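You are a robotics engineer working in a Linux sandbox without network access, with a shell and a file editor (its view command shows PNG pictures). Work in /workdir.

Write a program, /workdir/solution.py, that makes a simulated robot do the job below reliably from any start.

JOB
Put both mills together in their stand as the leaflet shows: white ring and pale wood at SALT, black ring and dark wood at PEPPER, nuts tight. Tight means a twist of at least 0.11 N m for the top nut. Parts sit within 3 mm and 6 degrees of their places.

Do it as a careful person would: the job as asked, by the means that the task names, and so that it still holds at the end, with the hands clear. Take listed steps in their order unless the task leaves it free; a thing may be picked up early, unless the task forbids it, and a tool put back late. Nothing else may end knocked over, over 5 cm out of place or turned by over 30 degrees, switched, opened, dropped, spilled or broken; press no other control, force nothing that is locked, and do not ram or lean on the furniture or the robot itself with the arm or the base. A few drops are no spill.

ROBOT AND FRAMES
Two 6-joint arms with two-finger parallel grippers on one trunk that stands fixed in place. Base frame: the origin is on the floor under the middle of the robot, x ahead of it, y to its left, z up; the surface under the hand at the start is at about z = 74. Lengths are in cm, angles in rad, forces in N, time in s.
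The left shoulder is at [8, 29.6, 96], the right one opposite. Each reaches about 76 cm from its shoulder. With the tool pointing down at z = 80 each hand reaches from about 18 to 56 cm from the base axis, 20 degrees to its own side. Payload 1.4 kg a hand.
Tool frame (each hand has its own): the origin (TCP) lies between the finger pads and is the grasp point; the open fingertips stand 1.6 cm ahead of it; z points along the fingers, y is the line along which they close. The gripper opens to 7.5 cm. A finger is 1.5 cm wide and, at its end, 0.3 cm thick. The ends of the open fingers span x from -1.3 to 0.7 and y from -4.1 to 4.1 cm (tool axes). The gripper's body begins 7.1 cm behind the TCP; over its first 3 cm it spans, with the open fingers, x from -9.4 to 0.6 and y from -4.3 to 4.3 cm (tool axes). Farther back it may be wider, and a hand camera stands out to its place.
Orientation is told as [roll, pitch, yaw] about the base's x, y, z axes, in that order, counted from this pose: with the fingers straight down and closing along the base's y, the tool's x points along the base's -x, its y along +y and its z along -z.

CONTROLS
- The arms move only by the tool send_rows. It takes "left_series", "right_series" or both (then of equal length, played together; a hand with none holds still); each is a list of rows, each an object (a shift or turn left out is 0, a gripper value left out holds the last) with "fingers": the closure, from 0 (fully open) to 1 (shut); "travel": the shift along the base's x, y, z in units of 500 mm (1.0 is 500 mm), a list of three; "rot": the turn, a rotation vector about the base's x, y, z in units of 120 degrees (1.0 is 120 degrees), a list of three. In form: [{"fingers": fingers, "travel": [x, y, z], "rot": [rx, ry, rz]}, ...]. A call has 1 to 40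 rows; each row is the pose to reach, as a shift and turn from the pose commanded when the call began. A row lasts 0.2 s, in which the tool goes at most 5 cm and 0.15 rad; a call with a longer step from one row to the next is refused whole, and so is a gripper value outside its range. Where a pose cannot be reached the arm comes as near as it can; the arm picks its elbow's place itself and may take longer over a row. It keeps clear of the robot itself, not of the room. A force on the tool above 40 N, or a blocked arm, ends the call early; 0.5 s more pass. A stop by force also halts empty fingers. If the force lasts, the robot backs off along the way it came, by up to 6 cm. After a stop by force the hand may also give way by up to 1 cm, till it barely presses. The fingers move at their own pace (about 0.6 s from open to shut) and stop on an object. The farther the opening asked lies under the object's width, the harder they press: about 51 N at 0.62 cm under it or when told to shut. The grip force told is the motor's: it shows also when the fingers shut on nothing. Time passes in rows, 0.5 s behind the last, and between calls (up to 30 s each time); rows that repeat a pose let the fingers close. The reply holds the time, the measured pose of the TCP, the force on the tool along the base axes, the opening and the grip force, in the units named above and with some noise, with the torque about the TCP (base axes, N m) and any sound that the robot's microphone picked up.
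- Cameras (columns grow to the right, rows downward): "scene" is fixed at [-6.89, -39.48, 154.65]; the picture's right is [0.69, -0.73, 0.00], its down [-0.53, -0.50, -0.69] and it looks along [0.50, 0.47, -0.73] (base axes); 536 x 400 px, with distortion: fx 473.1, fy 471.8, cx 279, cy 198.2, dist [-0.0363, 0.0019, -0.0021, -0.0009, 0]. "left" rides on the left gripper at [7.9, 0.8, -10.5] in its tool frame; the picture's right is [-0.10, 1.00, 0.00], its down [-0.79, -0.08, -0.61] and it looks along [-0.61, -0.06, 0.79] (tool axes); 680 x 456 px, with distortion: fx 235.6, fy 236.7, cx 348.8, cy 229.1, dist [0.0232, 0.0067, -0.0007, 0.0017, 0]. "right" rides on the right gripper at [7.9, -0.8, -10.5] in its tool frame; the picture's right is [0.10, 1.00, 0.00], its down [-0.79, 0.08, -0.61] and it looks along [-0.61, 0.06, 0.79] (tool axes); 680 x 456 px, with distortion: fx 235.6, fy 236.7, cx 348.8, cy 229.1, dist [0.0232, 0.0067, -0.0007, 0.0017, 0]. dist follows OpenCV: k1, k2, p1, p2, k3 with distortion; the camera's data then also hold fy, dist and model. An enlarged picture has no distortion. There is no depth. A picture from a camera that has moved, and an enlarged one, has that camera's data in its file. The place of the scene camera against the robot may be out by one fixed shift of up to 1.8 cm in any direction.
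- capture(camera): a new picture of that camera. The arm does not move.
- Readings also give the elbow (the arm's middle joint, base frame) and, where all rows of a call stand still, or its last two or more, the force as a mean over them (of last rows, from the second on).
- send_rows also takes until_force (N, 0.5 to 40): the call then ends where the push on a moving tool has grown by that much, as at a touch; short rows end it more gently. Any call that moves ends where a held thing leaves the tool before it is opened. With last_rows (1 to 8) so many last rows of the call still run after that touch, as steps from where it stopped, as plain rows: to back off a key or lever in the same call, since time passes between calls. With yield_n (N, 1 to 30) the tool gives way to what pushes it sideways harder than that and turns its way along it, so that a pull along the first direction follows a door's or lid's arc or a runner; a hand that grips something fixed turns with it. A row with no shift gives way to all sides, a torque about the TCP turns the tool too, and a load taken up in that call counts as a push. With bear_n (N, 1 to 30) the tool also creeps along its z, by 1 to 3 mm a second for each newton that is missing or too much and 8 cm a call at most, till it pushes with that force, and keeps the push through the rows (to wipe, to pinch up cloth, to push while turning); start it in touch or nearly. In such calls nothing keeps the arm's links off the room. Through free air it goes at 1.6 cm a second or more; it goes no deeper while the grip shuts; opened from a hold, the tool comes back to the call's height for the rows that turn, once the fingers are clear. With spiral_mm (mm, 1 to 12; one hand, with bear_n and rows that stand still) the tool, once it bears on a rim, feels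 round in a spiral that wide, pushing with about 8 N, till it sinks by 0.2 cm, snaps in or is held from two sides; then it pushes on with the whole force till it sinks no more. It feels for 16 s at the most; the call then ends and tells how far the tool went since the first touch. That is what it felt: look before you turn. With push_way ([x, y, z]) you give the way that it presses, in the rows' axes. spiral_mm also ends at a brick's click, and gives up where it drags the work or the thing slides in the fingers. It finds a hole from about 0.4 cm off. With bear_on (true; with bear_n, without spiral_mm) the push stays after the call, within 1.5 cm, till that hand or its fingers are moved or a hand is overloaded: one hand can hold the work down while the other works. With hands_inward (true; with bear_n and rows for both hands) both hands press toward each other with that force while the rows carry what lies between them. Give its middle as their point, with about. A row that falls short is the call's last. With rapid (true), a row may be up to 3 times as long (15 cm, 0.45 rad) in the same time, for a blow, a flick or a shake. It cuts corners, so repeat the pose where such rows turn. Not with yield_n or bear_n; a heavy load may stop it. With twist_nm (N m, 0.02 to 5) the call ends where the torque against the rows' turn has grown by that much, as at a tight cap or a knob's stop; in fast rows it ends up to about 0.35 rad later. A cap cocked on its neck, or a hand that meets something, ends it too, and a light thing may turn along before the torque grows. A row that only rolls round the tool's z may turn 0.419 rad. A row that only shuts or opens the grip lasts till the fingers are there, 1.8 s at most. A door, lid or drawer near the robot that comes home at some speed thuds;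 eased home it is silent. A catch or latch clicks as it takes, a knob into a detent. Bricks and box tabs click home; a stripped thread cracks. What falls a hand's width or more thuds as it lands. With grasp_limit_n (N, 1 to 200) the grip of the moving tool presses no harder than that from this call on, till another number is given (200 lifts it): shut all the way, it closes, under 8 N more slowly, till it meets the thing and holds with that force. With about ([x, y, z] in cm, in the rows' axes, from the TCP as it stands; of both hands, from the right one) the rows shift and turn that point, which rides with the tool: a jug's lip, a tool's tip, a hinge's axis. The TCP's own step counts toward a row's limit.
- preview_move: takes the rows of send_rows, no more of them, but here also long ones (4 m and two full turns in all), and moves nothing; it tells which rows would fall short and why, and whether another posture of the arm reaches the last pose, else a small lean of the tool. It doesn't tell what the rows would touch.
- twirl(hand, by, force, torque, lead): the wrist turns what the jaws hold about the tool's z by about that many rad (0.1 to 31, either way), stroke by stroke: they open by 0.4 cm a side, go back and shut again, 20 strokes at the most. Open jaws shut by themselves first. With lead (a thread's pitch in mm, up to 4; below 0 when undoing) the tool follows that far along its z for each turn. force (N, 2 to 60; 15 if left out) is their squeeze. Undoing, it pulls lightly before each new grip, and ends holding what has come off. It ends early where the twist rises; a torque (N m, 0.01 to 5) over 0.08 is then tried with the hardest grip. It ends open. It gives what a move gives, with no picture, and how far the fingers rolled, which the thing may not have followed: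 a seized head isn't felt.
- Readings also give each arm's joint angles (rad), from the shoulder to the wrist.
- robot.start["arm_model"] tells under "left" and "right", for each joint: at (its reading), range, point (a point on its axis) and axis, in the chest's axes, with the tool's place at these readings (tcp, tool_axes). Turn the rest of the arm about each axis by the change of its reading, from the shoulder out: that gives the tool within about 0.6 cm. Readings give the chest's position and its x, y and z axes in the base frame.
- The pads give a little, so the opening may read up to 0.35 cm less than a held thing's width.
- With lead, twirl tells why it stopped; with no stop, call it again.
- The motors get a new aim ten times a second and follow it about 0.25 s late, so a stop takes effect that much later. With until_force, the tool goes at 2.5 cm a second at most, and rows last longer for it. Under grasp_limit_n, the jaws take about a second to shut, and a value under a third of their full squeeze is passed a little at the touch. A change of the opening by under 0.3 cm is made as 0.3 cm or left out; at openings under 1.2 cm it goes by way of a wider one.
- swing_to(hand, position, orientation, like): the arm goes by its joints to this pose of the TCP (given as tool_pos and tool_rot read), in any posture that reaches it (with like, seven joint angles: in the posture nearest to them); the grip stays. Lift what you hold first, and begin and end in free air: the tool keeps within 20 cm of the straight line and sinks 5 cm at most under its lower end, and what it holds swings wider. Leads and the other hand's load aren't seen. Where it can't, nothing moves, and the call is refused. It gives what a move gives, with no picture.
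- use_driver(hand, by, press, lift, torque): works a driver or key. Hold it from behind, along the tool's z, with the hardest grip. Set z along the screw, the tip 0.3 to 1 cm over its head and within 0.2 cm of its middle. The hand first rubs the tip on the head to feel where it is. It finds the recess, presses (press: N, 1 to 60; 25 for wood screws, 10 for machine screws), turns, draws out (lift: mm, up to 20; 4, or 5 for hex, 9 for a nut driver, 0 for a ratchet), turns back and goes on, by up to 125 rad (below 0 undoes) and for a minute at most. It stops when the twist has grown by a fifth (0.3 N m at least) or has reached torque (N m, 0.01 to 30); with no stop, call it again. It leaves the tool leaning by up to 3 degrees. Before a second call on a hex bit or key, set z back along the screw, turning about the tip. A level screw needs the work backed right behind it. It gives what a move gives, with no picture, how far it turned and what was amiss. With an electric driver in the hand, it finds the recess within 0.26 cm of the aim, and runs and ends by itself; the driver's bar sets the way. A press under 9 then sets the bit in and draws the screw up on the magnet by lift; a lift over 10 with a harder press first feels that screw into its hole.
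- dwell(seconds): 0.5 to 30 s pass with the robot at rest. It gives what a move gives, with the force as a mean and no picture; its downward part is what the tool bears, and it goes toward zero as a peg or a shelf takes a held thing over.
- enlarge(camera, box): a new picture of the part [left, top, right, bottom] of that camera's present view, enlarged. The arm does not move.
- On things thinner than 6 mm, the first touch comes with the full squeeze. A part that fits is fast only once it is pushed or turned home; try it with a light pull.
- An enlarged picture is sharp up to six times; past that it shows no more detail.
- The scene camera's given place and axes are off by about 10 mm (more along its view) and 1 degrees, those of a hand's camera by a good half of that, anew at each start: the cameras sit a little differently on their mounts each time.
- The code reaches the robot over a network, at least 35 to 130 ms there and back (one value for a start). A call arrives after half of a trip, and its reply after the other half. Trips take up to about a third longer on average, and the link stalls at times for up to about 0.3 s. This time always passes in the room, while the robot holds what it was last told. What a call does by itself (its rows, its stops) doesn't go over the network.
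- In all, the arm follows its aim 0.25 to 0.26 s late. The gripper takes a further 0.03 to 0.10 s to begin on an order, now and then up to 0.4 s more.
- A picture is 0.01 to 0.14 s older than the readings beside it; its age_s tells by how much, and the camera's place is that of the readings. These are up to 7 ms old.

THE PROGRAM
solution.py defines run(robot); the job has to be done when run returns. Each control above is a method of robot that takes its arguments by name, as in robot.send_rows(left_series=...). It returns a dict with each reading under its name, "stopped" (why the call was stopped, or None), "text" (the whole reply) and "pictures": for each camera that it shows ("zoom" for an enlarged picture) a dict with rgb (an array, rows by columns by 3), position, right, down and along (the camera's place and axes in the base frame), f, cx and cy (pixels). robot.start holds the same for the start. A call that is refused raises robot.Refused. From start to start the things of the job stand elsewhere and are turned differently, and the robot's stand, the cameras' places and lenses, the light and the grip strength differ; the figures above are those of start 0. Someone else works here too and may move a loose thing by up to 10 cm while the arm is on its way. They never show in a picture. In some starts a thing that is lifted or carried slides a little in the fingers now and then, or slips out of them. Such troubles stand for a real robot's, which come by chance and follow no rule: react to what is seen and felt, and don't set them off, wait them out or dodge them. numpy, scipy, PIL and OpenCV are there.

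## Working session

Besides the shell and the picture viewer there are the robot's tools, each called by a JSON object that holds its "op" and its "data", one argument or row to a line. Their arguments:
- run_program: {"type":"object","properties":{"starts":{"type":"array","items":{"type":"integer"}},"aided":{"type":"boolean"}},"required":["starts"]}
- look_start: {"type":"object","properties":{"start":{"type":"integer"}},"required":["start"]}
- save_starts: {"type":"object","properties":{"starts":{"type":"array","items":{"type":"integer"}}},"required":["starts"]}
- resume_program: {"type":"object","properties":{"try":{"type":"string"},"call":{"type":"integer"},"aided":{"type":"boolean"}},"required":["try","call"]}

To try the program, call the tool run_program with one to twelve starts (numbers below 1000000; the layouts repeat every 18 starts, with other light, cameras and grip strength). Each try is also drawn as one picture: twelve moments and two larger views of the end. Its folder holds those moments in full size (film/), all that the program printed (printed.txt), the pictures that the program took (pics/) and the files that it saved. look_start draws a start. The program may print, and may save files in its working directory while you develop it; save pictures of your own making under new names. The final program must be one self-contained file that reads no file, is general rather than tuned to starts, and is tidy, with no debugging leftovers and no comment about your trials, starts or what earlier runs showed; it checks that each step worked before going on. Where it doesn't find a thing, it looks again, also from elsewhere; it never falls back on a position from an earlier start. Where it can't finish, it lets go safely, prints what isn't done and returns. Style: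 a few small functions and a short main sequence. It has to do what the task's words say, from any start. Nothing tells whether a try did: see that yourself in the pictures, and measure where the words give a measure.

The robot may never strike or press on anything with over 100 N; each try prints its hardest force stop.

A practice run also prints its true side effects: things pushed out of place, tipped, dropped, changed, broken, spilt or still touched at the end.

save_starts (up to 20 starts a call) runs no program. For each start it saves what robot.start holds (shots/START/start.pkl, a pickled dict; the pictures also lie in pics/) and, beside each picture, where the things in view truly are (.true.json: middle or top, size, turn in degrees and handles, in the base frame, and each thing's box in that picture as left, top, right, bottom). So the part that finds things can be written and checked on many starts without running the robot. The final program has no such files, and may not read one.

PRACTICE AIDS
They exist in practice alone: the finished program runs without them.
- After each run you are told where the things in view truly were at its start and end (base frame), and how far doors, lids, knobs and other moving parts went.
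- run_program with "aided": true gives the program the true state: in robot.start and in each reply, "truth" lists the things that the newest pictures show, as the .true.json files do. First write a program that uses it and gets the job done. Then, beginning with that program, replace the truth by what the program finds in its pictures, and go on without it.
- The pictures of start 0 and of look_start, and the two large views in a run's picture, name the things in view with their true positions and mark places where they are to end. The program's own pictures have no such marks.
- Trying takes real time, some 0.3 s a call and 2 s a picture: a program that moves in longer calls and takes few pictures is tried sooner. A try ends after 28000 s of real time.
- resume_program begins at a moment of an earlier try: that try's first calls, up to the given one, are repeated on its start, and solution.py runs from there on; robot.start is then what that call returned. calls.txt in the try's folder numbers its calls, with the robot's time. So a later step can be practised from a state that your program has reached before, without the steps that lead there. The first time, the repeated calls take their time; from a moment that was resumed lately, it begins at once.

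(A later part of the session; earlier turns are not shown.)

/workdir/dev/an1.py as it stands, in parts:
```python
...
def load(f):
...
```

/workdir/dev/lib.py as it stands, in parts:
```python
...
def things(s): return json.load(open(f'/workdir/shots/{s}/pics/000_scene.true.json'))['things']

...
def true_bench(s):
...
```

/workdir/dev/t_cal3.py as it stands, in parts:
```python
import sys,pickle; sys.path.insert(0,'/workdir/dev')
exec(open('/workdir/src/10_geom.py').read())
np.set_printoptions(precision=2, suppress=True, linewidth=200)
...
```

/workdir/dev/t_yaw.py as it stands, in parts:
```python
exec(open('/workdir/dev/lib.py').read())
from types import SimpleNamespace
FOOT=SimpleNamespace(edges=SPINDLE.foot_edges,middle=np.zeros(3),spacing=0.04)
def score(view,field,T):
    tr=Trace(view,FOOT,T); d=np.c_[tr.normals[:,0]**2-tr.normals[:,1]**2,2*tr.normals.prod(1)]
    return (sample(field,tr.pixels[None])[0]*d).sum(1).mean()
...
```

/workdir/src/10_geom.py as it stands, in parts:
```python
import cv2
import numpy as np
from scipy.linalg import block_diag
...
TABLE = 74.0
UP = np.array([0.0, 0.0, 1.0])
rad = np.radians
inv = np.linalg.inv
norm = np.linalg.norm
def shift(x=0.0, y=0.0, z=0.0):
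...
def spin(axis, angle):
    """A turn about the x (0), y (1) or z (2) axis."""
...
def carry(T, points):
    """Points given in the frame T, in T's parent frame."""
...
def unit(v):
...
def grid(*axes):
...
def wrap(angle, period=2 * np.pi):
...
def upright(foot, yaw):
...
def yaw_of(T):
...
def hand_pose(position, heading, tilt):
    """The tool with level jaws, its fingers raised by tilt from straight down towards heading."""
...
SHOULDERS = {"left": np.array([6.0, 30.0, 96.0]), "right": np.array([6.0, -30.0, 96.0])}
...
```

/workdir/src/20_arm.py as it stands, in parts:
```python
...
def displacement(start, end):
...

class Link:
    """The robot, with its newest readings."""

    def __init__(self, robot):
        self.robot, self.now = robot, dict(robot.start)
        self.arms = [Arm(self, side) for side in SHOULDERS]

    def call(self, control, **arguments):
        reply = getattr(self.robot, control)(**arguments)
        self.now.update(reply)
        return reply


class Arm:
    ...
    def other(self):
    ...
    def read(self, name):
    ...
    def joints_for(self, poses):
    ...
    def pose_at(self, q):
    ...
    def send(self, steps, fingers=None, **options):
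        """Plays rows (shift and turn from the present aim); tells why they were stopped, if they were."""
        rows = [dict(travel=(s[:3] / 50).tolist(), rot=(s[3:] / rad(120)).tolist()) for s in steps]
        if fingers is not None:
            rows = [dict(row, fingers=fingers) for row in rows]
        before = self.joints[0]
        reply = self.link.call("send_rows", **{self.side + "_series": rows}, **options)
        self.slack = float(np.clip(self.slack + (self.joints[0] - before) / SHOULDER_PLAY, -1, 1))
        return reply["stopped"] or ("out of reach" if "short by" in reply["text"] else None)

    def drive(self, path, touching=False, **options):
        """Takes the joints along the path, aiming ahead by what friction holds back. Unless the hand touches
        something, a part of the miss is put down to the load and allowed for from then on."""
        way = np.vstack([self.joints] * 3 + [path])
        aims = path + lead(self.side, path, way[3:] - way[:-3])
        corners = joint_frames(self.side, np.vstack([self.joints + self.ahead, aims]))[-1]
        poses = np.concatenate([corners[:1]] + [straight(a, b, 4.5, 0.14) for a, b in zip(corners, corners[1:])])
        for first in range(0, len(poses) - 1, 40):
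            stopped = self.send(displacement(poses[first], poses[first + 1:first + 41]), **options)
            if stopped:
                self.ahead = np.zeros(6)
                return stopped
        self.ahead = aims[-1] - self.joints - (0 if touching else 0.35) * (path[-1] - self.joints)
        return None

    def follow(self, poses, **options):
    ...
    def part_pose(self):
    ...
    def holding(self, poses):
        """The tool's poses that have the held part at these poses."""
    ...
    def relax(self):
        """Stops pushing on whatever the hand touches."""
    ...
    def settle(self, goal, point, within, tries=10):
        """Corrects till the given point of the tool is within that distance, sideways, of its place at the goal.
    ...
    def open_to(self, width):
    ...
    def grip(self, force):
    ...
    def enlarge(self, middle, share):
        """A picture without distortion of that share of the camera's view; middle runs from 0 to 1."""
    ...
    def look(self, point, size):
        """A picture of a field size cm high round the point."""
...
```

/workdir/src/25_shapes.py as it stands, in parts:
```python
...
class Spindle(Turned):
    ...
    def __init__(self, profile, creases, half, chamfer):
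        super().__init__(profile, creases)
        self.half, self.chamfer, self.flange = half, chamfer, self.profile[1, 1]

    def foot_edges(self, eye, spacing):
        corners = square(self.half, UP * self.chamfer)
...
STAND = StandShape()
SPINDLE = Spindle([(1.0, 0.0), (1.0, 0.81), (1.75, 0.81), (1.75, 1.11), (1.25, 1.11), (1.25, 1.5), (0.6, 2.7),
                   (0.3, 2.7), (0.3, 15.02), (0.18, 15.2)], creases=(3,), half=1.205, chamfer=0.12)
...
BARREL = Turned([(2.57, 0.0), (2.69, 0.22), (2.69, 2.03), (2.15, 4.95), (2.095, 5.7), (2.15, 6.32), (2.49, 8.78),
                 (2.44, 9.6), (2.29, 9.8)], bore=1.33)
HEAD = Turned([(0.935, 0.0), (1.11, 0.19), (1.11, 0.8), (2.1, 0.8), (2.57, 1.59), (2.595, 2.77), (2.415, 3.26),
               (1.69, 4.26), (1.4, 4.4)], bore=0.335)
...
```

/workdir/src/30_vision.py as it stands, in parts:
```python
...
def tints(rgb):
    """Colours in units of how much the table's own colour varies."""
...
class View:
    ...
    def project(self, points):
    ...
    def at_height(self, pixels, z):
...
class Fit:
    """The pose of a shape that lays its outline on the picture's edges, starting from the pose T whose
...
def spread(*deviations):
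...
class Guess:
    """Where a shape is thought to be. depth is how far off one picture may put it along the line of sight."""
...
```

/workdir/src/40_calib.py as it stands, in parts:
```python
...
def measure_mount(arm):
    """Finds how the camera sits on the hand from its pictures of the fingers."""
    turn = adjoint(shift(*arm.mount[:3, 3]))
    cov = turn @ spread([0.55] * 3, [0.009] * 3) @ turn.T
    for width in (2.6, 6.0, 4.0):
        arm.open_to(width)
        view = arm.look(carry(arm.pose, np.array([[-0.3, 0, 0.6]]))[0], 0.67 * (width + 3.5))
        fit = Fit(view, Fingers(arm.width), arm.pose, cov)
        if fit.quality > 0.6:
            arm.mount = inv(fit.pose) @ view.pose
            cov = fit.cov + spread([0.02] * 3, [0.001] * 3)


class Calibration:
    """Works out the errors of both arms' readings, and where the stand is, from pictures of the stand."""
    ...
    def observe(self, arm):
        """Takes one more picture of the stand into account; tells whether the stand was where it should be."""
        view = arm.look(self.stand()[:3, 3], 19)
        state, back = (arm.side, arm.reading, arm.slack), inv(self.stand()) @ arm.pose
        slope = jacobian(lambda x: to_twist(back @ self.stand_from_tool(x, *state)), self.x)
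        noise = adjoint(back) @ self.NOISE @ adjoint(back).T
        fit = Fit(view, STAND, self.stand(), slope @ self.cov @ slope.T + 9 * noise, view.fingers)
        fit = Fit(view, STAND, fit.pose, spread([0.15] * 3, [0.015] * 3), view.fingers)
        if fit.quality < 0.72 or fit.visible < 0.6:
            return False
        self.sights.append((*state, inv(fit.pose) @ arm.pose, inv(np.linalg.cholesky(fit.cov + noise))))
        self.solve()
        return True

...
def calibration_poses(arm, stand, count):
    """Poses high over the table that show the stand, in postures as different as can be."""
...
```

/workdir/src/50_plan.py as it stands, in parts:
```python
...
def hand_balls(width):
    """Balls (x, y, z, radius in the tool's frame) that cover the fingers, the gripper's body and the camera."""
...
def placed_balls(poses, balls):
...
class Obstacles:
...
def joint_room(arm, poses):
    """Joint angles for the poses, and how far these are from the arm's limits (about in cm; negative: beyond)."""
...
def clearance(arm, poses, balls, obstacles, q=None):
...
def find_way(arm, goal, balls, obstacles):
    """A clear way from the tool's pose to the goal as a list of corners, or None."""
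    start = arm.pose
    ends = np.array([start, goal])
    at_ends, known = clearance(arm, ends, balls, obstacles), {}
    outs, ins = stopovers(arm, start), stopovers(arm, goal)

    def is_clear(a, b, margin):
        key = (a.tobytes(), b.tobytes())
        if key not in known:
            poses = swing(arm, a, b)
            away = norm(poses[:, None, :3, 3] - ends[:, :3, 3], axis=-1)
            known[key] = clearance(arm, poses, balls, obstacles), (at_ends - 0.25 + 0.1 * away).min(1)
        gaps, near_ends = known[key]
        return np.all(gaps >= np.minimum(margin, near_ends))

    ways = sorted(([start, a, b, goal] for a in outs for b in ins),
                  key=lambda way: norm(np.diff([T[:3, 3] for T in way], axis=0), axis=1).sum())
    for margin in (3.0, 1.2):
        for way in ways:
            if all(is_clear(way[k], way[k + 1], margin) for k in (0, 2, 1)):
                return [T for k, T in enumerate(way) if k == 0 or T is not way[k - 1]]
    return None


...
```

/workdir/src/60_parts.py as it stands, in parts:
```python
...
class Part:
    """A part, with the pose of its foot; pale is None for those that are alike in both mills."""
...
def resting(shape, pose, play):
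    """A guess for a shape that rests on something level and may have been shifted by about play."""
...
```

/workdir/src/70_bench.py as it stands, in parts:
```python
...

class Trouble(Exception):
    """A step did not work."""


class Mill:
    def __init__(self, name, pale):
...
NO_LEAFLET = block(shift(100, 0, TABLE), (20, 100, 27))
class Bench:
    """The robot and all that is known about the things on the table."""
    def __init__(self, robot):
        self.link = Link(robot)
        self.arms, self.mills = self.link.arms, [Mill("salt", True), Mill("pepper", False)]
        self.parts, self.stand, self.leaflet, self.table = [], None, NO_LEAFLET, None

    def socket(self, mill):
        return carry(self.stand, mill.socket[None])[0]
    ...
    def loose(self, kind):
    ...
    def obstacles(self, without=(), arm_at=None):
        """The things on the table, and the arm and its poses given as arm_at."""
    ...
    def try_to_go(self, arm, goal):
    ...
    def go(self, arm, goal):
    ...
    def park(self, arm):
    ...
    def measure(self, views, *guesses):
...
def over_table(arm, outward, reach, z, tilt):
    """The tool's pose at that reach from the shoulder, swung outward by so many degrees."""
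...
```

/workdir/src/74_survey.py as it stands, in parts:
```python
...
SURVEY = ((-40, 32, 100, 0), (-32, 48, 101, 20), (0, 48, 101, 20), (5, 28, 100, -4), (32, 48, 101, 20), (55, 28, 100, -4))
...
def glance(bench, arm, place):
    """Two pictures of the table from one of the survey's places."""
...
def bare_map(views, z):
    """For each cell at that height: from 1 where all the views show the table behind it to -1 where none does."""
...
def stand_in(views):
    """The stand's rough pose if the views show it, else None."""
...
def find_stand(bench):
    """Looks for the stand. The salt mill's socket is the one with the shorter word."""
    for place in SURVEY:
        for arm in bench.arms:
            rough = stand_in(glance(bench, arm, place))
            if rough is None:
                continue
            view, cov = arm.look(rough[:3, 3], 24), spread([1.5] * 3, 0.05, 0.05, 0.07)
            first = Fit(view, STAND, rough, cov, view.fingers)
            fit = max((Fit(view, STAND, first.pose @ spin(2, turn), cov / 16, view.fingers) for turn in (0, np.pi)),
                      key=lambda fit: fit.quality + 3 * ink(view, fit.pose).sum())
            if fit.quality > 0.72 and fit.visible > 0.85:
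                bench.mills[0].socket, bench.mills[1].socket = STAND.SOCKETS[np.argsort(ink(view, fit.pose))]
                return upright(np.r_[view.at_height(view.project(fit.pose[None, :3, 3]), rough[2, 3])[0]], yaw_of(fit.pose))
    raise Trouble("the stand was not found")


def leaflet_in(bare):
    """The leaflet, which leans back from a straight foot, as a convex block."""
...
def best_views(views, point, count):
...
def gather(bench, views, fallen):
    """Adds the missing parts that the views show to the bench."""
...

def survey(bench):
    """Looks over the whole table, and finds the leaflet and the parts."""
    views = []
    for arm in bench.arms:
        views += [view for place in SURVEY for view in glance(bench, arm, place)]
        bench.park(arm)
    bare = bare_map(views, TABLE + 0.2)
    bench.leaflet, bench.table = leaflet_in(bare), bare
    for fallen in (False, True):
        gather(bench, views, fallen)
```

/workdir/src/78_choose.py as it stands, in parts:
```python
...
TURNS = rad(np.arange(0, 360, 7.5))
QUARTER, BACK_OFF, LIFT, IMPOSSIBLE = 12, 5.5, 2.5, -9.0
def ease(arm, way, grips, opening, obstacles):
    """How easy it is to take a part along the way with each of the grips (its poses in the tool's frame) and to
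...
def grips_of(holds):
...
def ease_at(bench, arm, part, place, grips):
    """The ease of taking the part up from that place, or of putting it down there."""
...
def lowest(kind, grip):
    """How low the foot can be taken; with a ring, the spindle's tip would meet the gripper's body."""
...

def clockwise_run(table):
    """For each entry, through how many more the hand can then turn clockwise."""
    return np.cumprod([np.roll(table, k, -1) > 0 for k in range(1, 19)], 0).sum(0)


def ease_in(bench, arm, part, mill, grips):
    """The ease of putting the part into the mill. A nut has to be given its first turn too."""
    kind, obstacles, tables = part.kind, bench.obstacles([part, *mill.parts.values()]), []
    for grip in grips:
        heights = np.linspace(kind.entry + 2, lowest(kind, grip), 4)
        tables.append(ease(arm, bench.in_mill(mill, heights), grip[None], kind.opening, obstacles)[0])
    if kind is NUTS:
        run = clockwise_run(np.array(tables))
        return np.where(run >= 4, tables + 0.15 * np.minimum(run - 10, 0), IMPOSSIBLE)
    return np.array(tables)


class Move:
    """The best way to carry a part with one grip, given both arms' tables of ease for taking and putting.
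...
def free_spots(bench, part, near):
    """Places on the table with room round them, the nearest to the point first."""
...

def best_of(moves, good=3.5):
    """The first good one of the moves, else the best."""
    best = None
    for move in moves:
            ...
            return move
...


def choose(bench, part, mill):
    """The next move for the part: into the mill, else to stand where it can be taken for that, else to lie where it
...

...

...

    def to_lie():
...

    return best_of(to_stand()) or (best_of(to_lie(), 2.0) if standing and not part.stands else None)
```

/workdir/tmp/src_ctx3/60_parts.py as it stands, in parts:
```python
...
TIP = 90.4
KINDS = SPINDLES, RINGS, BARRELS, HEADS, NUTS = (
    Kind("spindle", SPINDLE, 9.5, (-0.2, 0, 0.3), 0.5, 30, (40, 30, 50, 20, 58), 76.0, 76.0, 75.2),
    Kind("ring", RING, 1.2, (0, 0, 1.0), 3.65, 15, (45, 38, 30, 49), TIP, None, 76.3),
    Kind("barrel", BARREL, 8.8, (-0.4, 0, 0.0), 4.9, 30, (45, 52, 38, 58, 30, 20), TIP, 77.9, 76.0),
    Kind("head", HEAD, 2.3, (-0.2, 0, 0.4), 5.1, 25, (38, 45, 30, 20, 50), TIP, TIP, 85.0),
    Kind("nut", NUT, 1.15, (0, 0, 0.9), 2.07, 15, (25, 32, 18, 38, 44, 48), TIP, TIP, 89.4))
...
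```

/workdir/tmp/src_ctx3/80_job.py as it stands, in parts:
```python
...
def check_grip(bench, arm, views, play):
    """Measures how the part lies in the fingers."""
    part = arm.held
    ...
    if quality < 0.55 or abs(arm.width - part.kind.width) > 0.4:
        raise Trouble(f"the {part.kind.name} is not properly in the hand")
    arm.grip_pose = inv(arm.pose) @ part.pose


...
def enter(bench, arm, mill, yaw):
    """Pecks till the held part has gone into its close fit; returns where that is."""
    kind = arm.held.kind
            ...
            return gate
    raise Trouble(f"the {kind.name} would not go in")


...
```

```bash
cd /workdir; python3 - <<'E'
def sub(p,a,b):
    s=open(p).read(); assert s.count(a)==1,(p,a,s.count(a)); open(p,'w').write(s.replace(a,b))
sub('src/70_bench.py','''class Trouble(Exception):
    """A step did not work."""


''','')
sub('src/20_arm.py','''class Link:''','''class Trouble(Exception):
    """A step did not work."""


class Link:''')
sub('src/20_arm.py','''        """Plays rows (shift and turn from the present aim); tells why they were stopped, if they were."""''','''        """Plays rows (shift and turn from the present aim); tells whether they ended at a rising twist or fell short."""''')
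sub('src/20_arm.py','''        return reply["stopped"] or ("out of reach" if "short by" in reply["text"] else None)
''','''        ending = "short" if "short by" in reply["text"] else reply["stopped"] and "twist"
        if ending:
            self.ahead = np.zeros(6)
        if reply["stopped"] and not ("twist_nm" in options and "twist" in reply["stopped"]):
            raise Trouble(f"the {self.side} arm was stopped ({reply['stopped']})")
        return ending
''')
sub('src/20_arm.py','''            stopped = self.send(displacement(poses[first], poses[first + 1:first + 41]), **options)
            if stopped:
                self.ahead = np.zeros(6)
                return stopped
''','''            ending = self.send(displacement(poses[first], poses[first + 1:first + 41]), **options)
            if ending:
                return ending
''')
sub('src/25_shapes.py','''        self.half, self.chamfer, self.flange = half, chamfer, self.profile[1, 1]
''','''        self.half, self.chamfer, self.flange = half, chamfer, self.profile[1, 1]
        self.foot = SimpleNamespace(edges=self.foot_edges, middle=np.zeros(3), spacing=self.spacing)
''')
sub('src/10_geom.py','import cv2\n','from types import SimpleNamespace\n\nimport cv2\n')
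sub('src/40_calib.py','''        view = arm.look(self.stand()[:3, 3], 19)
        state, back''','''        state, back''')
sub('src/40_calib.py','''        fit = Fit(view, STAND, self.stand(), slope @ self.cov @ slope.T + 9 * noise, view.fingers)
''','''        doubt = slope @ self.cov @ slope.T + 9 * noise
        view = arm.look(self.stand()[:3, 3], 19 + 3 * np.sqrt(np.trace(doubt[:3, :3])))
        fit = Fit(view, STAND, self.stand(), doubt, view.fingers)
''')
sub('src/40_calib.py','''    """Finds how the camera sits on the hand from its pictures of the fingers."""
''','''    """Finds how the camera sits on the hand from its pictures of the fingers, and the table's colour in it."""
    view = arm.enlarge(np.array([0.5, 0.0]), 0.6)
    arm.table_tint = np.median(tints(view.rgb[:len(view.rgb) * 2 // 3]), axis=(0, 1))
''')
sub('src/50_plan.py','''    def is_clear(a, b, margin):''','''    def is_clear(a, b, margin, slope):''')
sub('src/50_plan.py','''            away = norm(poses[:, None, :3, 3] - ends[:, :3, 3], axis=-1)
            known[key] = clearance(arm, poses, balls, obstacles), (at_ends - 0.25 + 0.1 * away).min(1)
        gaps, near_ends = known[key]
        return np.all(gaps >= np.minimum(margin, near_ends))
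''','''            known[key] = clearance(arm, poses, balls, obstacles), norm(poses[:, None, :3, 3] - ends[:, :3, 3], axis=-1)
        gaps, away = known[key]
        return np.all(gaps >= np.minimum(margin, (at_ends - 0.25 + slope * away).min(1)))
''')
sub('src/50_plan.py','''    for margin in (3.0, 1.2):
        for way in ways:
            if all(is_clear(way[k], way[k + 1], margin) for k in (0, 2, 1)):''','''    for margin, slope in ((7.0, 0.3), (3.0, 0.1), (1.2, 0.1)):
        for way in ways:
            if all(is_clear(way[k], way[k + 1], margin, slope) for k in (0, 2, 1)):''')
sub('src/50_plan.py','''    """A clear way from the tool's pose to the goal as a list of corners, or None."""''','''    """A clear way from the tool's pose to the goal as a list of corners, or None. The gap to the obstacles has to
    grow away from both ends, up to a margin that is as wide as can be had."""''')
sub('src/74_survey.py','''                return upright(np.r_[view.at_height(view.project(fit.pose[None, :3, 3]), rough[2, 3])[0]], yaw_of(fit.pose))
    raise Trouble("the stand was not found")
''','''                return arm, upright(view.at_height(view.project(fit.pose[None, :3, 3]), rough[2, 3])[0], yaw_of(fit.pose))
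    raise Trouble("the stand was not found")


def calibrate(bench):
    """Measures both cameras' mounts, then both arms against the stand."""
    for arm in bench.arms:
        bench.go(arm, over_table(arm, 0, 34, 98, 0))
        measure_mount(arm)
    finder, stand = find_stand(bench)
    calibration = Calibration(bench.arms, stand)
    calibration.observe(finder)
    for arm in (finder, finder.other):
        bench.park(arm.other)
        seen = 0
        for pose in calibration_poses(arm, calibration.stand()[:3, 3], 14):
            seen += seen < 8 and bench.try_to_go(arm, pose) and calibration.observe(arm)
        if seen < 5:
            raise Trouble(f"the {arm.side} camera did not see enough of the stand")
    bench.stand = calibration.stand()
''')
s=open('src/74_survey.py').read()
s=s[:s.index('def survey(bench):')]+'''def recheck_stand(bench, views):
    """Makes sure that the stand is where it was, or finds where it has gone."""
    for pose, play in ((bench.stand, 0.2), (stand_in(views), 1.0)):
        if pose is not None:
            turn = wrap(yaw_of(pose) - yaw_of(bench.stand), np.pi)
            guess = Guess(STAND, upright(pose[:3, 3], yaw_of(bench.stand) + turn), spread(play, play, 0.01, 1e-4, 1e-4, play / 12))
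            bench.measure(best_views(views, guess.middle, 4), guess)
            if guess.qualities and guess.seen:
                bench.stand = guess.pose if norm(guess.middle - bench.stand[:3, 3]) > 0.4 else bench.stand
                return
    raise Trouble("the stand is gone")


def look_over_table(bench):
    views = []
    for arm in bench.arms:
        bench.park(arm.other)
        views += [view for place in SURVEY for view in glance(bench, arm, place)]
    return views
'''
open('src/74_survey.py','w').write(s)
sub('src/78_choose.py','def best_of(moves, good=3.5):','def best_of(moves, good=5.0):')
sub('src/78_choose.py','''def clockwise_run(table):
    """For each entry, through how many more the hand can then turn clockwise."""
    return np.cumprod([np.roll(table, k, -1) > 0 for k in range(1, 19)], 0).sum(0)
''','''def clockwise_run(table):
    """For each entry, how many follow each other clockwise from it on through which the hand can go."""
    return np.cumprod([np.roll(table, k, -1) > 0 for k in range(19)], 0).sum(0)
''')
sub('src/78_choose.py','np.where(run >= 4, tables + 0.15 * np.minimum(run - 10, 0), IMPOSSIBLE)','np.where(run > 4, tables + 0.15 * np.minimum(run - 11, 0), IMPOSSIBLE)')
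sub('src/78_choose.py','(best_of(to_lie(), 2.0)','(best_of(to_lie(), 4.0)')
E
cat > src/80_handle.py <<'E'


# ---------------------------------------------------------------- looking at parts

def look_at(arm, part, margin=3.0):
    return arm.look(part.middle, max(part.kind.shape.height, 2 * part.kind.shape.radius) + margin)


def watch(bench, arm, points, work=None):
    """Takes the hand to where its camera sees the points; if the other hand is to go through the poses work,
    from their side and out of their way. Tells whether it got there."""
    aim, distance, dip, pan, nod = np.random.default_rng(0).uniform(
        [-np.pi, 22, 0.05, -0.25, -0.45], [np.pi, 48, 0.9, 0.25, -0.1], (4000, 5)).T
    eyes = np.mean(points, 0) - distance[:, None] * np.c_[np.cos(aim) * np.cos(dip), np.sin(aim) * np.cos(dip), -np.sin(dip)]
    tools = hand_pose(eyes, aim + pan, np.pi / 2 - dip - rad(37.5) - nod) @ shift(*-arm.mount[:3, 3])
    q, room = joint_room(arm, tools)
    score = -distance / 15 - (dip / 0.6) ** 2 + 0.4 * np.minimum(tools[:, 2, 3] - 93, 0)
    if work is not None:
        score -= ((abs(wrap(aim - np.arctan2(work[0, 1, 2], work[0, 0, 2]))) - np.pi / 2) / 0.5) ** 2
    best = np.flatnonzero(room > 1)[np.argsort(-score[room > 1])[:250]]
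    if not len(best):
        return False
    busy = (arm.other, arm.other.pose if work is None else work)
    gaps = clearance(arm, tools[best], hand_balls(arm.width), bench.obstacles(arm_at=busy), q[best])
    sights = np.concatenate([p + unit(eyes[best] - p)[:, None] * np.arange(4.0, 20)[:, None] for p in points], 1)
    hidden = np.minimum(bench.obstacles().distance(np.pad(sights, ((0, 0), (0, 0), (0, 1)))) - 1, 0)
    order = np.argsort(-(score[best] + 1.5 * np.minimum(gaps - 5, 0) + 2 * hidden))
    return any(bench.try_to_go(arm, tools[best[k]]) for k in order[gaps[order] > 2.5][:12:3])


def go_and_look(bench, point, size):
    """A picture of the point from the nearer hand that can get a view of it."""
    for arm in sorted(bench.arms, key=lambda arm: norm(point - SHOULDERS[arm.side])):
        bench.park(arm.other)
        if watch(bench, arm, [point]):
            return arm.look(point, size)
    raise Trouble("there is no view to be had")


def locate(bench, part, view, play):
    """Measures where a part rests, which may be off by about play."""
    for guess in (resting(part.kind.shape, part.pose, play), resting(part.kind.shape, part.pose, 2 * play + 0.2)):
        bench.measure([view], guess)
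        if guess.qualities[0] > 0.6:
            part.pose = guess.pose
            return
    raise Trouble(f"the {part.kind.name} is not where it was")


def in_fingers(arm, play):
    """A guess for the held part, which may have slid by about play and swung between the pads."""
    pose, pivot = arm.part_pose, arm.pose @ shift(*arm.hold.point)
    arm.held.pose = pose
    return Guess(arm.held.kind.shape, pose, loose(pose, pivot, (play, 0.1, play), (0.02, play / 3, 0.02)))


def check_grip(bench, arm):
    """Measures how the part lies in the fingers."""
    guesses, part = [in_fingers(arm, play) for play in (0.15, 0.6)], arm.held
    view = look_at(arm, part, 4.0)
    for guess in guesses:
        bench.measure([view], guess)
    best = guesses[int(guesses[1].qualities[0] > guesses[0].qualities[0] + 0.03)]
    if not best.seen or abs(arm.width - part.kind.width) > 0.6:
        raise Trouble(f"the {part.kind.name} is not properly in the hand")
    part.pose, arm.in_hand = best.pose, inv(arm.pose) @ best.pose


def find_square(arm):
    """Measures how the square foot of the held spindle is turned."""
    pose = arm.part_pose
    view = arm.look(pose[:3, 3], 6)
    fits = [Fit(view, SPINDLE.foot, pose @ spin(2, turn), spread([0.03] * 3, 0.002, 0.002, 0.08), view.fingers)
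            for turn in rad(np.arange(-45, 45, 10))]
    best = max(fits, key=lambda fit: fit.quality)
    if best.quality < 0.5:
        raise Trouble("the spindle's foot was not made out")
    arm.in_hand = arm.in_hand @ spin(2, yaw_of(inv(pose) @ best.pose))


# ---------------------------------------------------------------- picking up and setting down

def lift(bench, arm):
    """Lifts the held part off the table, or straight up out of a mill."""
    foot = arm.part_pose[:3, 3]
    in_mill = any(norm((bench.socket(mill) - foot)[:2]) < 1.5 for mill in bench.mills)
    arm.move(shift(z=max(arm.held.kind.entry + 2 - foot[2], 0) if in_mill else LIFT) @ arm.pose, 0.8)


def pick_up(bench, move):
    """Closes in on the part, looking at it, and takes it. Tells False if it turns out to need another move."""
    arm, part, release = move.arm, move.part, inv(move.grip)
    bench.park(arm.other)
    arm.open_to(part.kind.opening)
    bench.go(arm, part.pose @ release @ shift(z=-BACK_OFF))
    for play, back in ((0.6, BACK_OFF - 1.5), (0.2, 1.2), (0.12, 0.0)):
        locate(bench, part, look_at(arm, part, 3 + 6 * play), play)
        if back > 2 and ease_at(bench, arm, part, part.pose, move.grip[None])[0, 0] < 0:
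            return False
        goal = part.pose @ release @ shift(z=-back)
        arm.move(goal)
    arm.settle(goal, move.hold.point, 0.12)
    arm.grip(part.kind.force)
    arm.held, arm.hold, arm.in_hand = part, move.hold, inv(arm.pose) @ part.pose
    lift(bench, arm)
    check_grip(bench, arm)
    return True


def lower(arm, place):
    """Lowers the held part straight down to the place; tells how far above it something stopped it."""
    above = arm.part_pose[2, 3] - place[2, 3]
    while above > 0.1:
        arm.move(arm.holding(shift(z=max(above - 1.5, -0.3)) @ place), 0.5, touching=True)
        before, above = above, arm.part_pose[2, 3] - place[2, 3]
        if above > before - 0.1:
            break
    return above


def let_go(arm):
    arm.relax()
    arm.held.pose = arm.part_pose
    arm.open_to(arm.held.kind.opening)
    arm.held = None
    arm.move(arm.pose @ shift(z=-BACK_OFF))


def set_down(bench, arm, places):
    """Puts the held part on the table, at the first of the places that the hand gets to."""
    part = arm.held
    for place in places:
        table = ease_at(bench, arm, part, place, arm.in_hand[None])[0]
        place = place @ spin(2, TURNS[table.argmax()])
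        if table.max() > 0 and bench.try_to_go(arm, arm.holding(shift(z=LIFT) @ place)):
            lower(arm, shift(z=-0.3) @ place)
            let_go(arm)
            part.pose = place
            return
    raise Trouble(f"there is no place for the {part.kind.name}")


def put_aside(bench, arm):
    """Stands the held part on a free spot near by, or else lays it there."""
    spots = free_spots(bench, arm.held, arm.part_pose[:3, 3])
    lying = upright(spots[:8, None] * [1, 1, 0], rad(np.arange(0, 360, 45))) @ arm.held.kind.shape.lying()
    set_down(bench, arm, [*shift(*spots.T), *lying.reshape(-1, 4, 4)])
E
cat > src/84_mill.py <<'E'


# ---------------------------------------------------------------- putting parts into a mill

def landmarks(bench, mill, kind):
    """Guesses for what shows where a part of this kind goes in, the telling one first, and that point on it."""
    if kind is SPINDLES:
        return [Guess(STAND, bench.stand, spread([0.1] * 3, [0.002] * 3))], mill.socket
    below = {BARRELS: [RINGS], HEADS: [SPINDLES, BARRELS], NUTS: [HEADS]}[kind]
    guesses = []
    for part in map(mill.parts.get, below):
        lean = 0.012 if part.kind is SPINDLES else 0.008
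        guesses.append(Guess(part.kind.shape, part.pose, spread(0.1, 0.1, 0.1, lean, lean, 0.01), 0.4 if part.kind is SPINDLES else 0.05))
    return guesses, UP * (kind.gate - below[0].seat)


def find_gate(bench, hands, mill, gate):
    """Looks from the hands at the held part and at the place where it goes in; returns that place."""
    arm, kind = hands[0], hands[0].held.kind
    size = {SPINDLES: 9, BARRELS: 13, HEADS: 12, NUTS: 9}[kind]
    middle = gate + UP * {SPINDLES: 1.5, BARRELS: 3.5, HEADS: -1.0, NUTS: -1.5}[kind]
    held, (marks, point) = in_fingers(arm, 0.12), landmarks(bench, mill, kind)
    bench.measure([hand.look(middle, size) for hand in hands], held, *marks)
    if not marks[0].seen:
        raise Trouble(f"the place for the {kind.name} was not seen")
    arm.in_hand = inv(arm.pose) @ held.pose
    return carry(marks[0].pose, point[None])[0]


def shoulder_turn(arm, point, depth):
    """The turn of the joints that lowers the point by the shoulder alone, which strays least."""
    return np.array([0, depth / (norm(point[:2] - SHOULDERS[arm.side][:2]) - 2), 0, 0, 0, 0])


def enter(bench, hands, mill, yaw):
    """Pecks till the held part has gone into its close fit; returns where that is."""
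    arm, kind = hands[0], hands[0].held.kind
    gate, inside = np.r_[bench.socket(mill)[:2], kind.gate], 0.13 if kind is NUTS else 0.3

    def over(height):
        return arm.pose_at(arm.joints_for(arm.holding(upright(gate, yaw))) - shoulder_turn(arm, gate, height))

    for attempt in range(10):
        arm.move(over(0.9))
        if attempt % 3 == 2:
            check_grip(bench, arm)
        arm.settle(over(0.7), arm.in_hand[:3, 3], 0.12)
        gate = find_gate(bench, hands, mill, gate)
        arm.settle(over(0.6), arm.in_hand[:3, 3], 0.05)
        for depth in (arm.part_pose[2, 3] - gate[2] + 0.6, 0.7):
            arm.drive(arm.joints + np.outer([0.4, 0.7, 1], shoulder_turn(arm, gate, depth)), touching=True)
            if arm.part_pose[2, 3] < gate[2] - inside:
                return gate
    raise Trouble(f"the {kind.name} would not go in")


def push_home(arm, place):
    """Lowers the held part to its place, and tries again from a little higher if it catches on the way."""
    for _ in range(4):
        above = lower(arm, place)
        if above < 0.35:
            return
        arm.move(arm.holding(shift(z=above + 0.5) @ place))
        arm.settle(arm.holding(shift(z=above + 0.4) @ place), arm.in_hand[:3, 3], 0.08)
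    raise Trouble(f"the {arm.held.kind.name} would not go home")


def put_in(bench, arm, mill):
    """Puts the held part into the mill. Tells False if the hand can't, the way that it holds the part."""
    part, kind = arm.held, arm.held.kind
    if kind is SPINDLES:
        find_square(arm)
    table = ease_in(bench, arm, part, mill, arm.in_hand[None])[0]
    turn = table[::QUARTER].argmax() * QUARTER if kind is SPINDLES else table.argmax()
    if table[turn] < 0:
        return False
    axis, yaw, low = bench.socket(mill)[:2], yaw_of(bench.stand) + TURNS[turn], lowest(kind, arm.in_hand)

    def at(height):
        return shift(*axis, height) @ spin(2, yaw)

    bench.go(arm, arm.holding(at(kind.entry + 2)))
    work = arm.holding(at(np.linspace(kind.entry + 2, low, 3)))
    watched = kind.gate and watch(bench, arm.other, at(np.array([kind.gate + 0.5, kind.gate - 0.5]))[:, :3, 3], work)
    hands = [arm, arm.other] if watched else [arm]
    check_grip(bench, arm)
    if kind.entry != kind.gate:
        arm.move(arm.holding(at(kind.entry + 1)))
        arm.settle(arm.holding(at(kind.entry + 1)), arm.in_hand[:3, 3], 0.15)
        push_home(arm, at(kind.gate + 1.5 if kind.gate else low + 0.3))
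    if kind.gate:
        axis = enter(bench, hands, mill, yaw)[:2]
    if kind is NUTS:
        bench.park(hands.pop().other.other if watched else arm.other)
        run = clockwise_run(nut_ease(bench, arm, mill, arm.in_hand[None]))[0, turn]
        stroke(arm, at(arm.part_pose[2, 3]), TURNS[:max(run, 2)])
    elif kind.gate:
        push_home(arm, at(low))
    let_go(arm)
    part.pose = at(part.foot[2] if kind is NUTS else kind.seat)
    if not sits(bench, mill, part, [look_at(hand, part) for hand in hands]):
        raise Trouble(f"the {kind.name} does not sit right")
    mill.parts[kind] = part
    return True


def sits(bench, mill, part, views):
    """Measures a part that is on the mill's axis, and tells whether it is home; a nut may still be on its way."""
    guess = Guess(part.kind.shape, part.pose, spread(0.12, 0.12, 0.45, 0.03, 0.03, 0.03))
    bench.measure(views, guess)
    part.pose, above = guess.pose, guess.pose[2, 3] - part.kind.seat
    return (guess.seen and norm((part.foot - bench.socket(mill))[:2]) < 0.6 and part.pose[2, 2] > np.cos(rad(5))
            and -0.45 < above < (1.2 if part.kind is NUTS else 0.45))


# ---------------------------------------------------------------- screwing the nuts on

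TIGHT, SCREW_GRIP, NUT_OPENING = 0.2, 30, 3.6


def nut_ease(bench, arm, mill, grips):
    way = bench.in_mill(mill, np.array([TIP, NUTS.seat]))
    return ease(arm, way, grips, NUTS.opening, bench.obstacles([arm.held, *mill.parts.values()]))


def stroke(arm, start, turns):
    """Turns the nut clockwise from its pose start, pressing lightly; tells whether the twist rose to TIGHT."""
    return arm.follow(arm.holding(shift(z=-0.15) @ start @ spin(2, -turns[1:])), touching=True, twist_nm=TIGHT) == "twist"


def gap_under_nut(bench, arm, mill):
    """Measures the nut and the head; returns how far they are apart."""
    head, nut = mill.parts[HEADS], mill.parts[NUTS]
    guesses = [Guess(part.kind.shape, part.pose, spread(0.1, 0.1, 0.12, 0.015, 0.015, 0.01)) for part in (nut, head)]
    bench.measure([arm.look(nut.foot - UP, 9)], *guesses)
    if not guesses[0].seen:
        raise Trouble("the nut is not on its spindle")
    nut.pose, head.pose = (guess.pose for guess in guesses)
    return nut.foot[2] - head.foot[2] - HEAD.height


def screw_on(bench, mill):
    """Turns the nut stroke by stroke till it is down on the head and the twist has risen."""
    nut, grips = mill.parts[NUTS], grips_of(NUTS.mill_holds)
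    tables = np.array([nut_ease(bench, arm, mill, grips) for arm in bench.arms])
    runs = clockwise_run(tables - 3.0)
    scores = runs - np.array([[hold.cost] for hold in NUTS.mill_holds]) * 6 + 0.1 * tables
    side, choice, turn = np.unravel_index(scores.argmax(), scores.shape)
    arm, hold, turns = bench.arms[side], NUTS.mill_holds[choice], TURNS[:runs[side, choice, turn]]
    if len(turns) < 4:
        raise Trouble("no hand can turn the nut")
    yaw, arm.in_hand, idle = yaw_of(bench.stand) + TURNS[turn], hold.pose, 0
    bench.park(arm.other)
    arm.open_to(NUT_OPENING)
    bench.go(arm, arm.holding(upright(nut.foot, yaw)) @ shift(z=-BACK_OFF))
    gap_under_nut(bench, arm, mill)
    arm.move(arm.holding(upright(nut.foot, yaw)))
    for _ in range(int(rad(3300) / turns[-1])):
        gap = gap_under_nut(bench, arm, mill)
        start, idle = upright(nut.foot, yaw), idle + (gap < 0.03)
        arm.settle(arm.holding(start), hold.point, 0.12)
        arm.grip(SCREW_GRIP if idle < 5 else 1.5 * SCREW_GRIP)
        gripped = abs(arm.width - NUTS.width) < 0.25
        mill.tight = gripped and stroke(arm, start, turns) and gap < 0.12
        arm.relax()
        arm.open_to(NUT_OPENING)
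        if mill.tight:
            break
        turned = wrap(yaw - yaw_of(arm.part_pose) - np.pi / 2) + np.pi / 2
        arm.follow(arm.holding(start @ spin(2, -np.linspace(turned, 0, 12)[1:])))
    arm.move(arm.pose @ shift(z=-BACK_OFF))
    if not mill.tight:
        raise Trouble("the nut does not get tight")
E
cat > src/86_fetch.py <<'E'


# ---------------------------------------------------------------- fetching a nut from beyond the fingers' reach

def drag_way(start, end):
    """A barrel's poses: down over the point start, along the table to the point end, and up."""
    return shift(*np.transpose([start + 3 * UP, start, (start + end) / 2, end, end + 3 * UP]))


def drag_ease(bench, arm, barrel, nut, end, grips):
    return ease(arm, drag_way(nut.foot, end), grips, BARRELS.opening, bench.obstacles([barrel, nut]))


def drags(bench, nut):
    """Moves that take a barrel so that it can pull the nut to a place where the fingers get at it."""
    grips = grips_of(BARRELS.holds)
    takes = [(barrel, np.array([ease_at(bench, arm, barrel, barrel.pose, grips) for arm in bench.arms]))
             for barrel in bench.loose(BARRELS)]
    for length, heading in grid([7, 10, 13], rad(np.arange(90, 271, 15))):
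        end = nut.foot + length * np.array([np.cos(heading), np.sin(heading), 0])
        short = shift(*(end + unit(nut.foot - end) * 2.5))
        if max(ease_at(bench, arm, nut, short, grips_of(NUTS.mill_holds)).max() for arm in bench.arms) < 3:
            continue
        for barrel, here in takes:
            track = placed_balls(shift(*np.linspace(nut.foot, end, 8).T), BARRELS.balls[4:] - [0, 0, 0, 0])
            track = np.concatenate([track, placed_balls(shift(*np.linspace(nut.foot, end, 8).T), np.array([[0, 0, 2.9, 2.7]]))], 1)
            if bench.obstacles([barrel, nut]).distance(track).min() > 1.5:
                yield Move(bench, barrel, here, np.array([drag_ease(bench, arm, barrel, nut, end, grips) for arm in bench.arms]), end)


def fetch(bench, nut):
    """Sets a barrel over the nut like a cup, pulls it closer, and puts the barrel back."""
    locate(bench, nut, go_and_look(bench, nut.middle, 10), 0.6)
    move = best_of(drags(bench, nut))
    if not move:
        raise Trouble("the nut is out of reach")
    arm, barrel, home = move.arm, move.part, move.part.pose
    if not pick_up(bench, move):
        return
    table = drag_ease(bench, arm, barrel, nut, move.place, arm.in_hand[None])[0]
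    if table.max() > 0:
        way = drag_way(nut.foot, move.place) @ spin(2, TURNS[table.argmax()])
        bench.go(arm, arm.holding(way[0]))
        check_grip(bench, arm)
        arm.settle(arm.holding(way[0]), arm.in_hand[:3, 3], 0.15)
        above = lower(arm, shift(z=-0.5) @ way[1]) - 0.5
        if above < 0.8:
            arm.move(arm.holding(shift(z=above + 0.1) @ way[3]), 0.5, touching=True)
            nut.pose = shift(*(move.place + 0.85 * unit(nut.foot - move.place)))
        arm.move(shift(z=3) @ arm.pose, 0.6)
    set_down(bench, arm, [home, *shift(*free_spots(bench, barrel, home[:3, 3]).T)])
E
cat > src/90_main.py <<'E'


# ---------------------------------------------------------------- the job

def take_stock(bench, mill, count):
    """Sees which parts are in the mill, where at most so many are expected. One that sticks half way is loose."""
    mill.parts, view = {}, go_and_look(bench, bench.socket(mill) + 7 * UP, 22) if count else None
    for last in reversed(range(count)):
        parts = {kind: Part(kind, mill.pale if kind in COLOURED else None, bench.in_mill(mill, kind.seat)) for kind in KINDS[:last + 1]}
        if sits(bench, mill, parts[KINDS[last]], [view]):
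            mill.parts = parts
            break
    mill.tight &= NUTS in mill.parts
    bench.parts += mill.parts.values()


def survey(bench):
    """Finds the leaflet and all the parts afresh."""
    views = look_over_table(bench)
    if bench.table is None:
        bench.table = bare_map(views, TABLE + 0.2)
        bench.leaflet = leaflet_in(bench.table)
    recheck_stand(bench, views)
    counts = [min(len(mill.parts) + (mill is bench.current), len(KINDS)) for mill in bench.mills]
    bench.parts = []
    for mill, count in zip(bench.mills, counts):
        take_stock(bench, mill, count)
    for fallen in (False, True):
        gather(bench, views, fallen)
    bench.known = True


def free_hands(bench):
    """Puts down what the hands still hold, and takes them away from the things."""
    for arm in bench.arms:
        if arm.held and arm.width > arm.held.kind.width / 2:
            lift(bench, arm)
            put_aside(bench, arm)
        arm.held = None
        bench.park(arm)


def add_part(bench, mill, kind):
    """Takes a part of that kind to the mill, or one step towards that."""
    parts = [part for part in bench.loose(kind) if part.pale in (None, mill.pale)]
    moves = list(filter(None, (choose(bench, part, mill) for part in parts)))
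    if not moves:
        raise Trouble(f"no {kind.name} for the {mill.name} mill is within reach")
    move = max(moves, key=lambda move: move.score + 2 * (move.place is None))
    if not pick_up(bench, move):
        return
    if move.place is not None:
        set_down(bench, move.arm, [move.place])
    else:
        bench.current = mill
        if not put_in(bench, move.arm, mill):
            put_aside(bench, move.arm)
        bench.current = None


def out_of_reach(bench, nut):
    grips = grips_of(NUTS.mill_holds)
    return nut.stands and max(ease(arm, nut.pose[None], grips, NUTS.opening, bench.obstacles(bench.parts)).max() for arm in bench.arms) < 0


def next_step(bench):
    """Does the next thing that is to be done, in the leaflet's order."""
    if bench.stand is None:
        return calibrate(bench)
    if not bench.known:
        free_hands(bench)
        return survey(bench)
    for kind in KINDS:
        for mill in bench.mills:
            if kind not in mill.parts:
                far = [nut for nut in bench.loose(NUTS) if kind is BARRELS and out_of_reach(bench, nut)]
                return fetch(bench, far[0]) if far else add_part(bench, mill, kind)
            if kind is NUTS and not mill.tight:
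                return screw_on(bench, mill)


def run(robot):
    bench, troubles = Bench(robot), 0
    for _ in range(60):
        if all(mill.tight for mill in bench.mills) or troubles > 10:
            break
        try:
            next_step(bench)
        except (Trouble, robot.Refused) as trouble:
            print(f"Looking again: {trouble}.")
            bench.known, troubles = False, troubles + 1
    free_hands(bench)
    for mill in bench.mills:
        lacking = [kind.name for kind in KINDS if kind not in mill.parts] + ["tightening"] * (not mill.tight)
        print(f"The {mill.name} mill " + (f"lacks: {', '.join(lacking)}." if lacking else "is together and tight."))
E
python3 - <<'E'
def sub(p,a,b):
    s=open(p).read(); assert s.count(a)==1,(p,a,s.count(a)); open(p,'w').write(s.replace(a,b))
sub('/workdir/src/70_bench.py','''        self.parts, self.stand, self.leaflet, self.table = [], None, NO_LEAFLET, None
''','''        self.parts, self.stand, self.leaflet, self.table = [], None, NO_LEAFLET, None
        self.known, self.current = False, None
''')
sub('/workdir/src/84_mill.py','''        bench.park(hands.pop().other.other if watched else arm.other)
''','''        hands = [arm]
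        bench.park(arm.other)
''')
sub('/workdir/src/86_fetch.py','''        for barrel, here in takes:
            track = placed_balls(shift(*np.linspace(nut.foot, end, 8).T), BARRELS.balls[4:] - [0, 0, 0, 0])
            track = np.concatenate([track, placed_balls(shift(*np.linspace(nut.foot, end, 8).T), np.array([[0, 0, 2.9, 2.7]]))], 1)
''','''        track = placed_balls(shift(*np.linspace(nut.foot, end, 8).T), grid([0], [0], [2.9, 5.5, 8.5], [BARREL.radius]))
        for barrel, here in takes:
''')
E
cat > dev/t_fetch.py <<'E'
exec(open('/workdir/dev/lib.py').read())
for s in map(int,sys.argv[1:]):
    b=true_bench(s); t0=time.time()
    print(s,'cal',[len(calibration_poses(a,b.stand[:3,3],14)) for a in b.arms],end=' ')
    for p in b.parts:
        if s==13 and p.kind is BARRELS and p.foot[0]<20: b.parts.remove(p)
    for kind in KINDS[:2]:
        for p,m in zip(b.loose(kind),b.mills): m.parts[kind]=p; p.pose=b.in_mill(m,kind.seat)
    for n in b.loose(NUTS):
        if out_of_reach(b,n):
            M=[m for m in drags(b,n) if m]; print('nut',n.foot,len(M),end=' ')
            m=best_of(M)
            if m: print(m.arm.side,m.part.foot,'angle',np.degrees(np.arccos(-m.hold.pose[2,2])).round(),m.hold.cost,'to',m.place,round(m.score,2),end=' ')
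    print(f'{time.time()-t0:.0f}s')
E
python3 dev/t_fetch.py $(seq 0 17)
```

```text
0 cal [14, 14] 0s
1 cal [14, 14] 0s
2 cal [14, 14] 0s
3 cal [14, 14] 0s
4 cal [14, 14] 0s
5 cal [14, 14] 0s
6 cal [14, 14] 0s
7 cal [14, 14] 0s
8 cal [14, 14] 0s
9 cal [14, 14] nut [70.3  2.6 74. ] 13 right [36.4 18.9 74. ] angle 76.0 0.828 to [63.54  0.79 74.  ] 4.81 3s
10 cal [14, 14] 0s
11 cal [14, 14] nut [79.7 32.4 74. ] 26 left [ 43.1 -25.1  74. ] angle 76.0 0.828 to [72.63 39.47 74.  ] 4.75 2s
12 cal [14, 14] 0s
   tilted {'name': 'mill barrel', 'centre': [13.6, -56.7, 76.5], 'size': [5.4, 5.4, 9.8], 'yaw': -174.0, 'tilt': 92, 'foot_top_z': [73.1, 80.0], 'box': [270, 90, 305, 120]}
13 cal [14, 14] nut [ 78.1 -18.1  74. ] 2 right [ 66.7 -18.1  74. ] angle 69.0 0.8069999999999999 to [ 71.6  -29.36  74.  ] 4.11 0s
14 cal [14, 14] nut [73.7 -7.2 74. ] 8 right [ 53.9 -21.9  74. ] angle 69.0 0.8069999999999999 to [ 68.75 -12.15  74.  ] 4.82 2s
15 cal [14, 14] 0s
16 cal [14, 14] 0s
17 cal [14, 14] 0s
```

```bash
cd /workdir; python3 mont.py tmp/a.png 3 0.75 shots/13/pics/000_scene.png shots/13/pics/000_left.png shots/13/pics/000_right.png shots/31/pics/000_scene.png shots/31/pics/000_left.png shots/31/pics/000_right.png; python3 - <<'E'
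import pickle
for s in (13,31,49):
    d=pickle.load(open(f'/workdir/shots/{s}/start.pkl','rb')); print(d['left_tool_pos'],d['right_tool_pos'])
E
```

```text
[27.01, -3.04, 96.44] [33.32, -37.66, 96.22]
[27.06, -3.61, 96.41] [15.69, -54.23, 102.45]
[27.08, -2.54, 96.42] [15.68, -54.22, 101.73]
```

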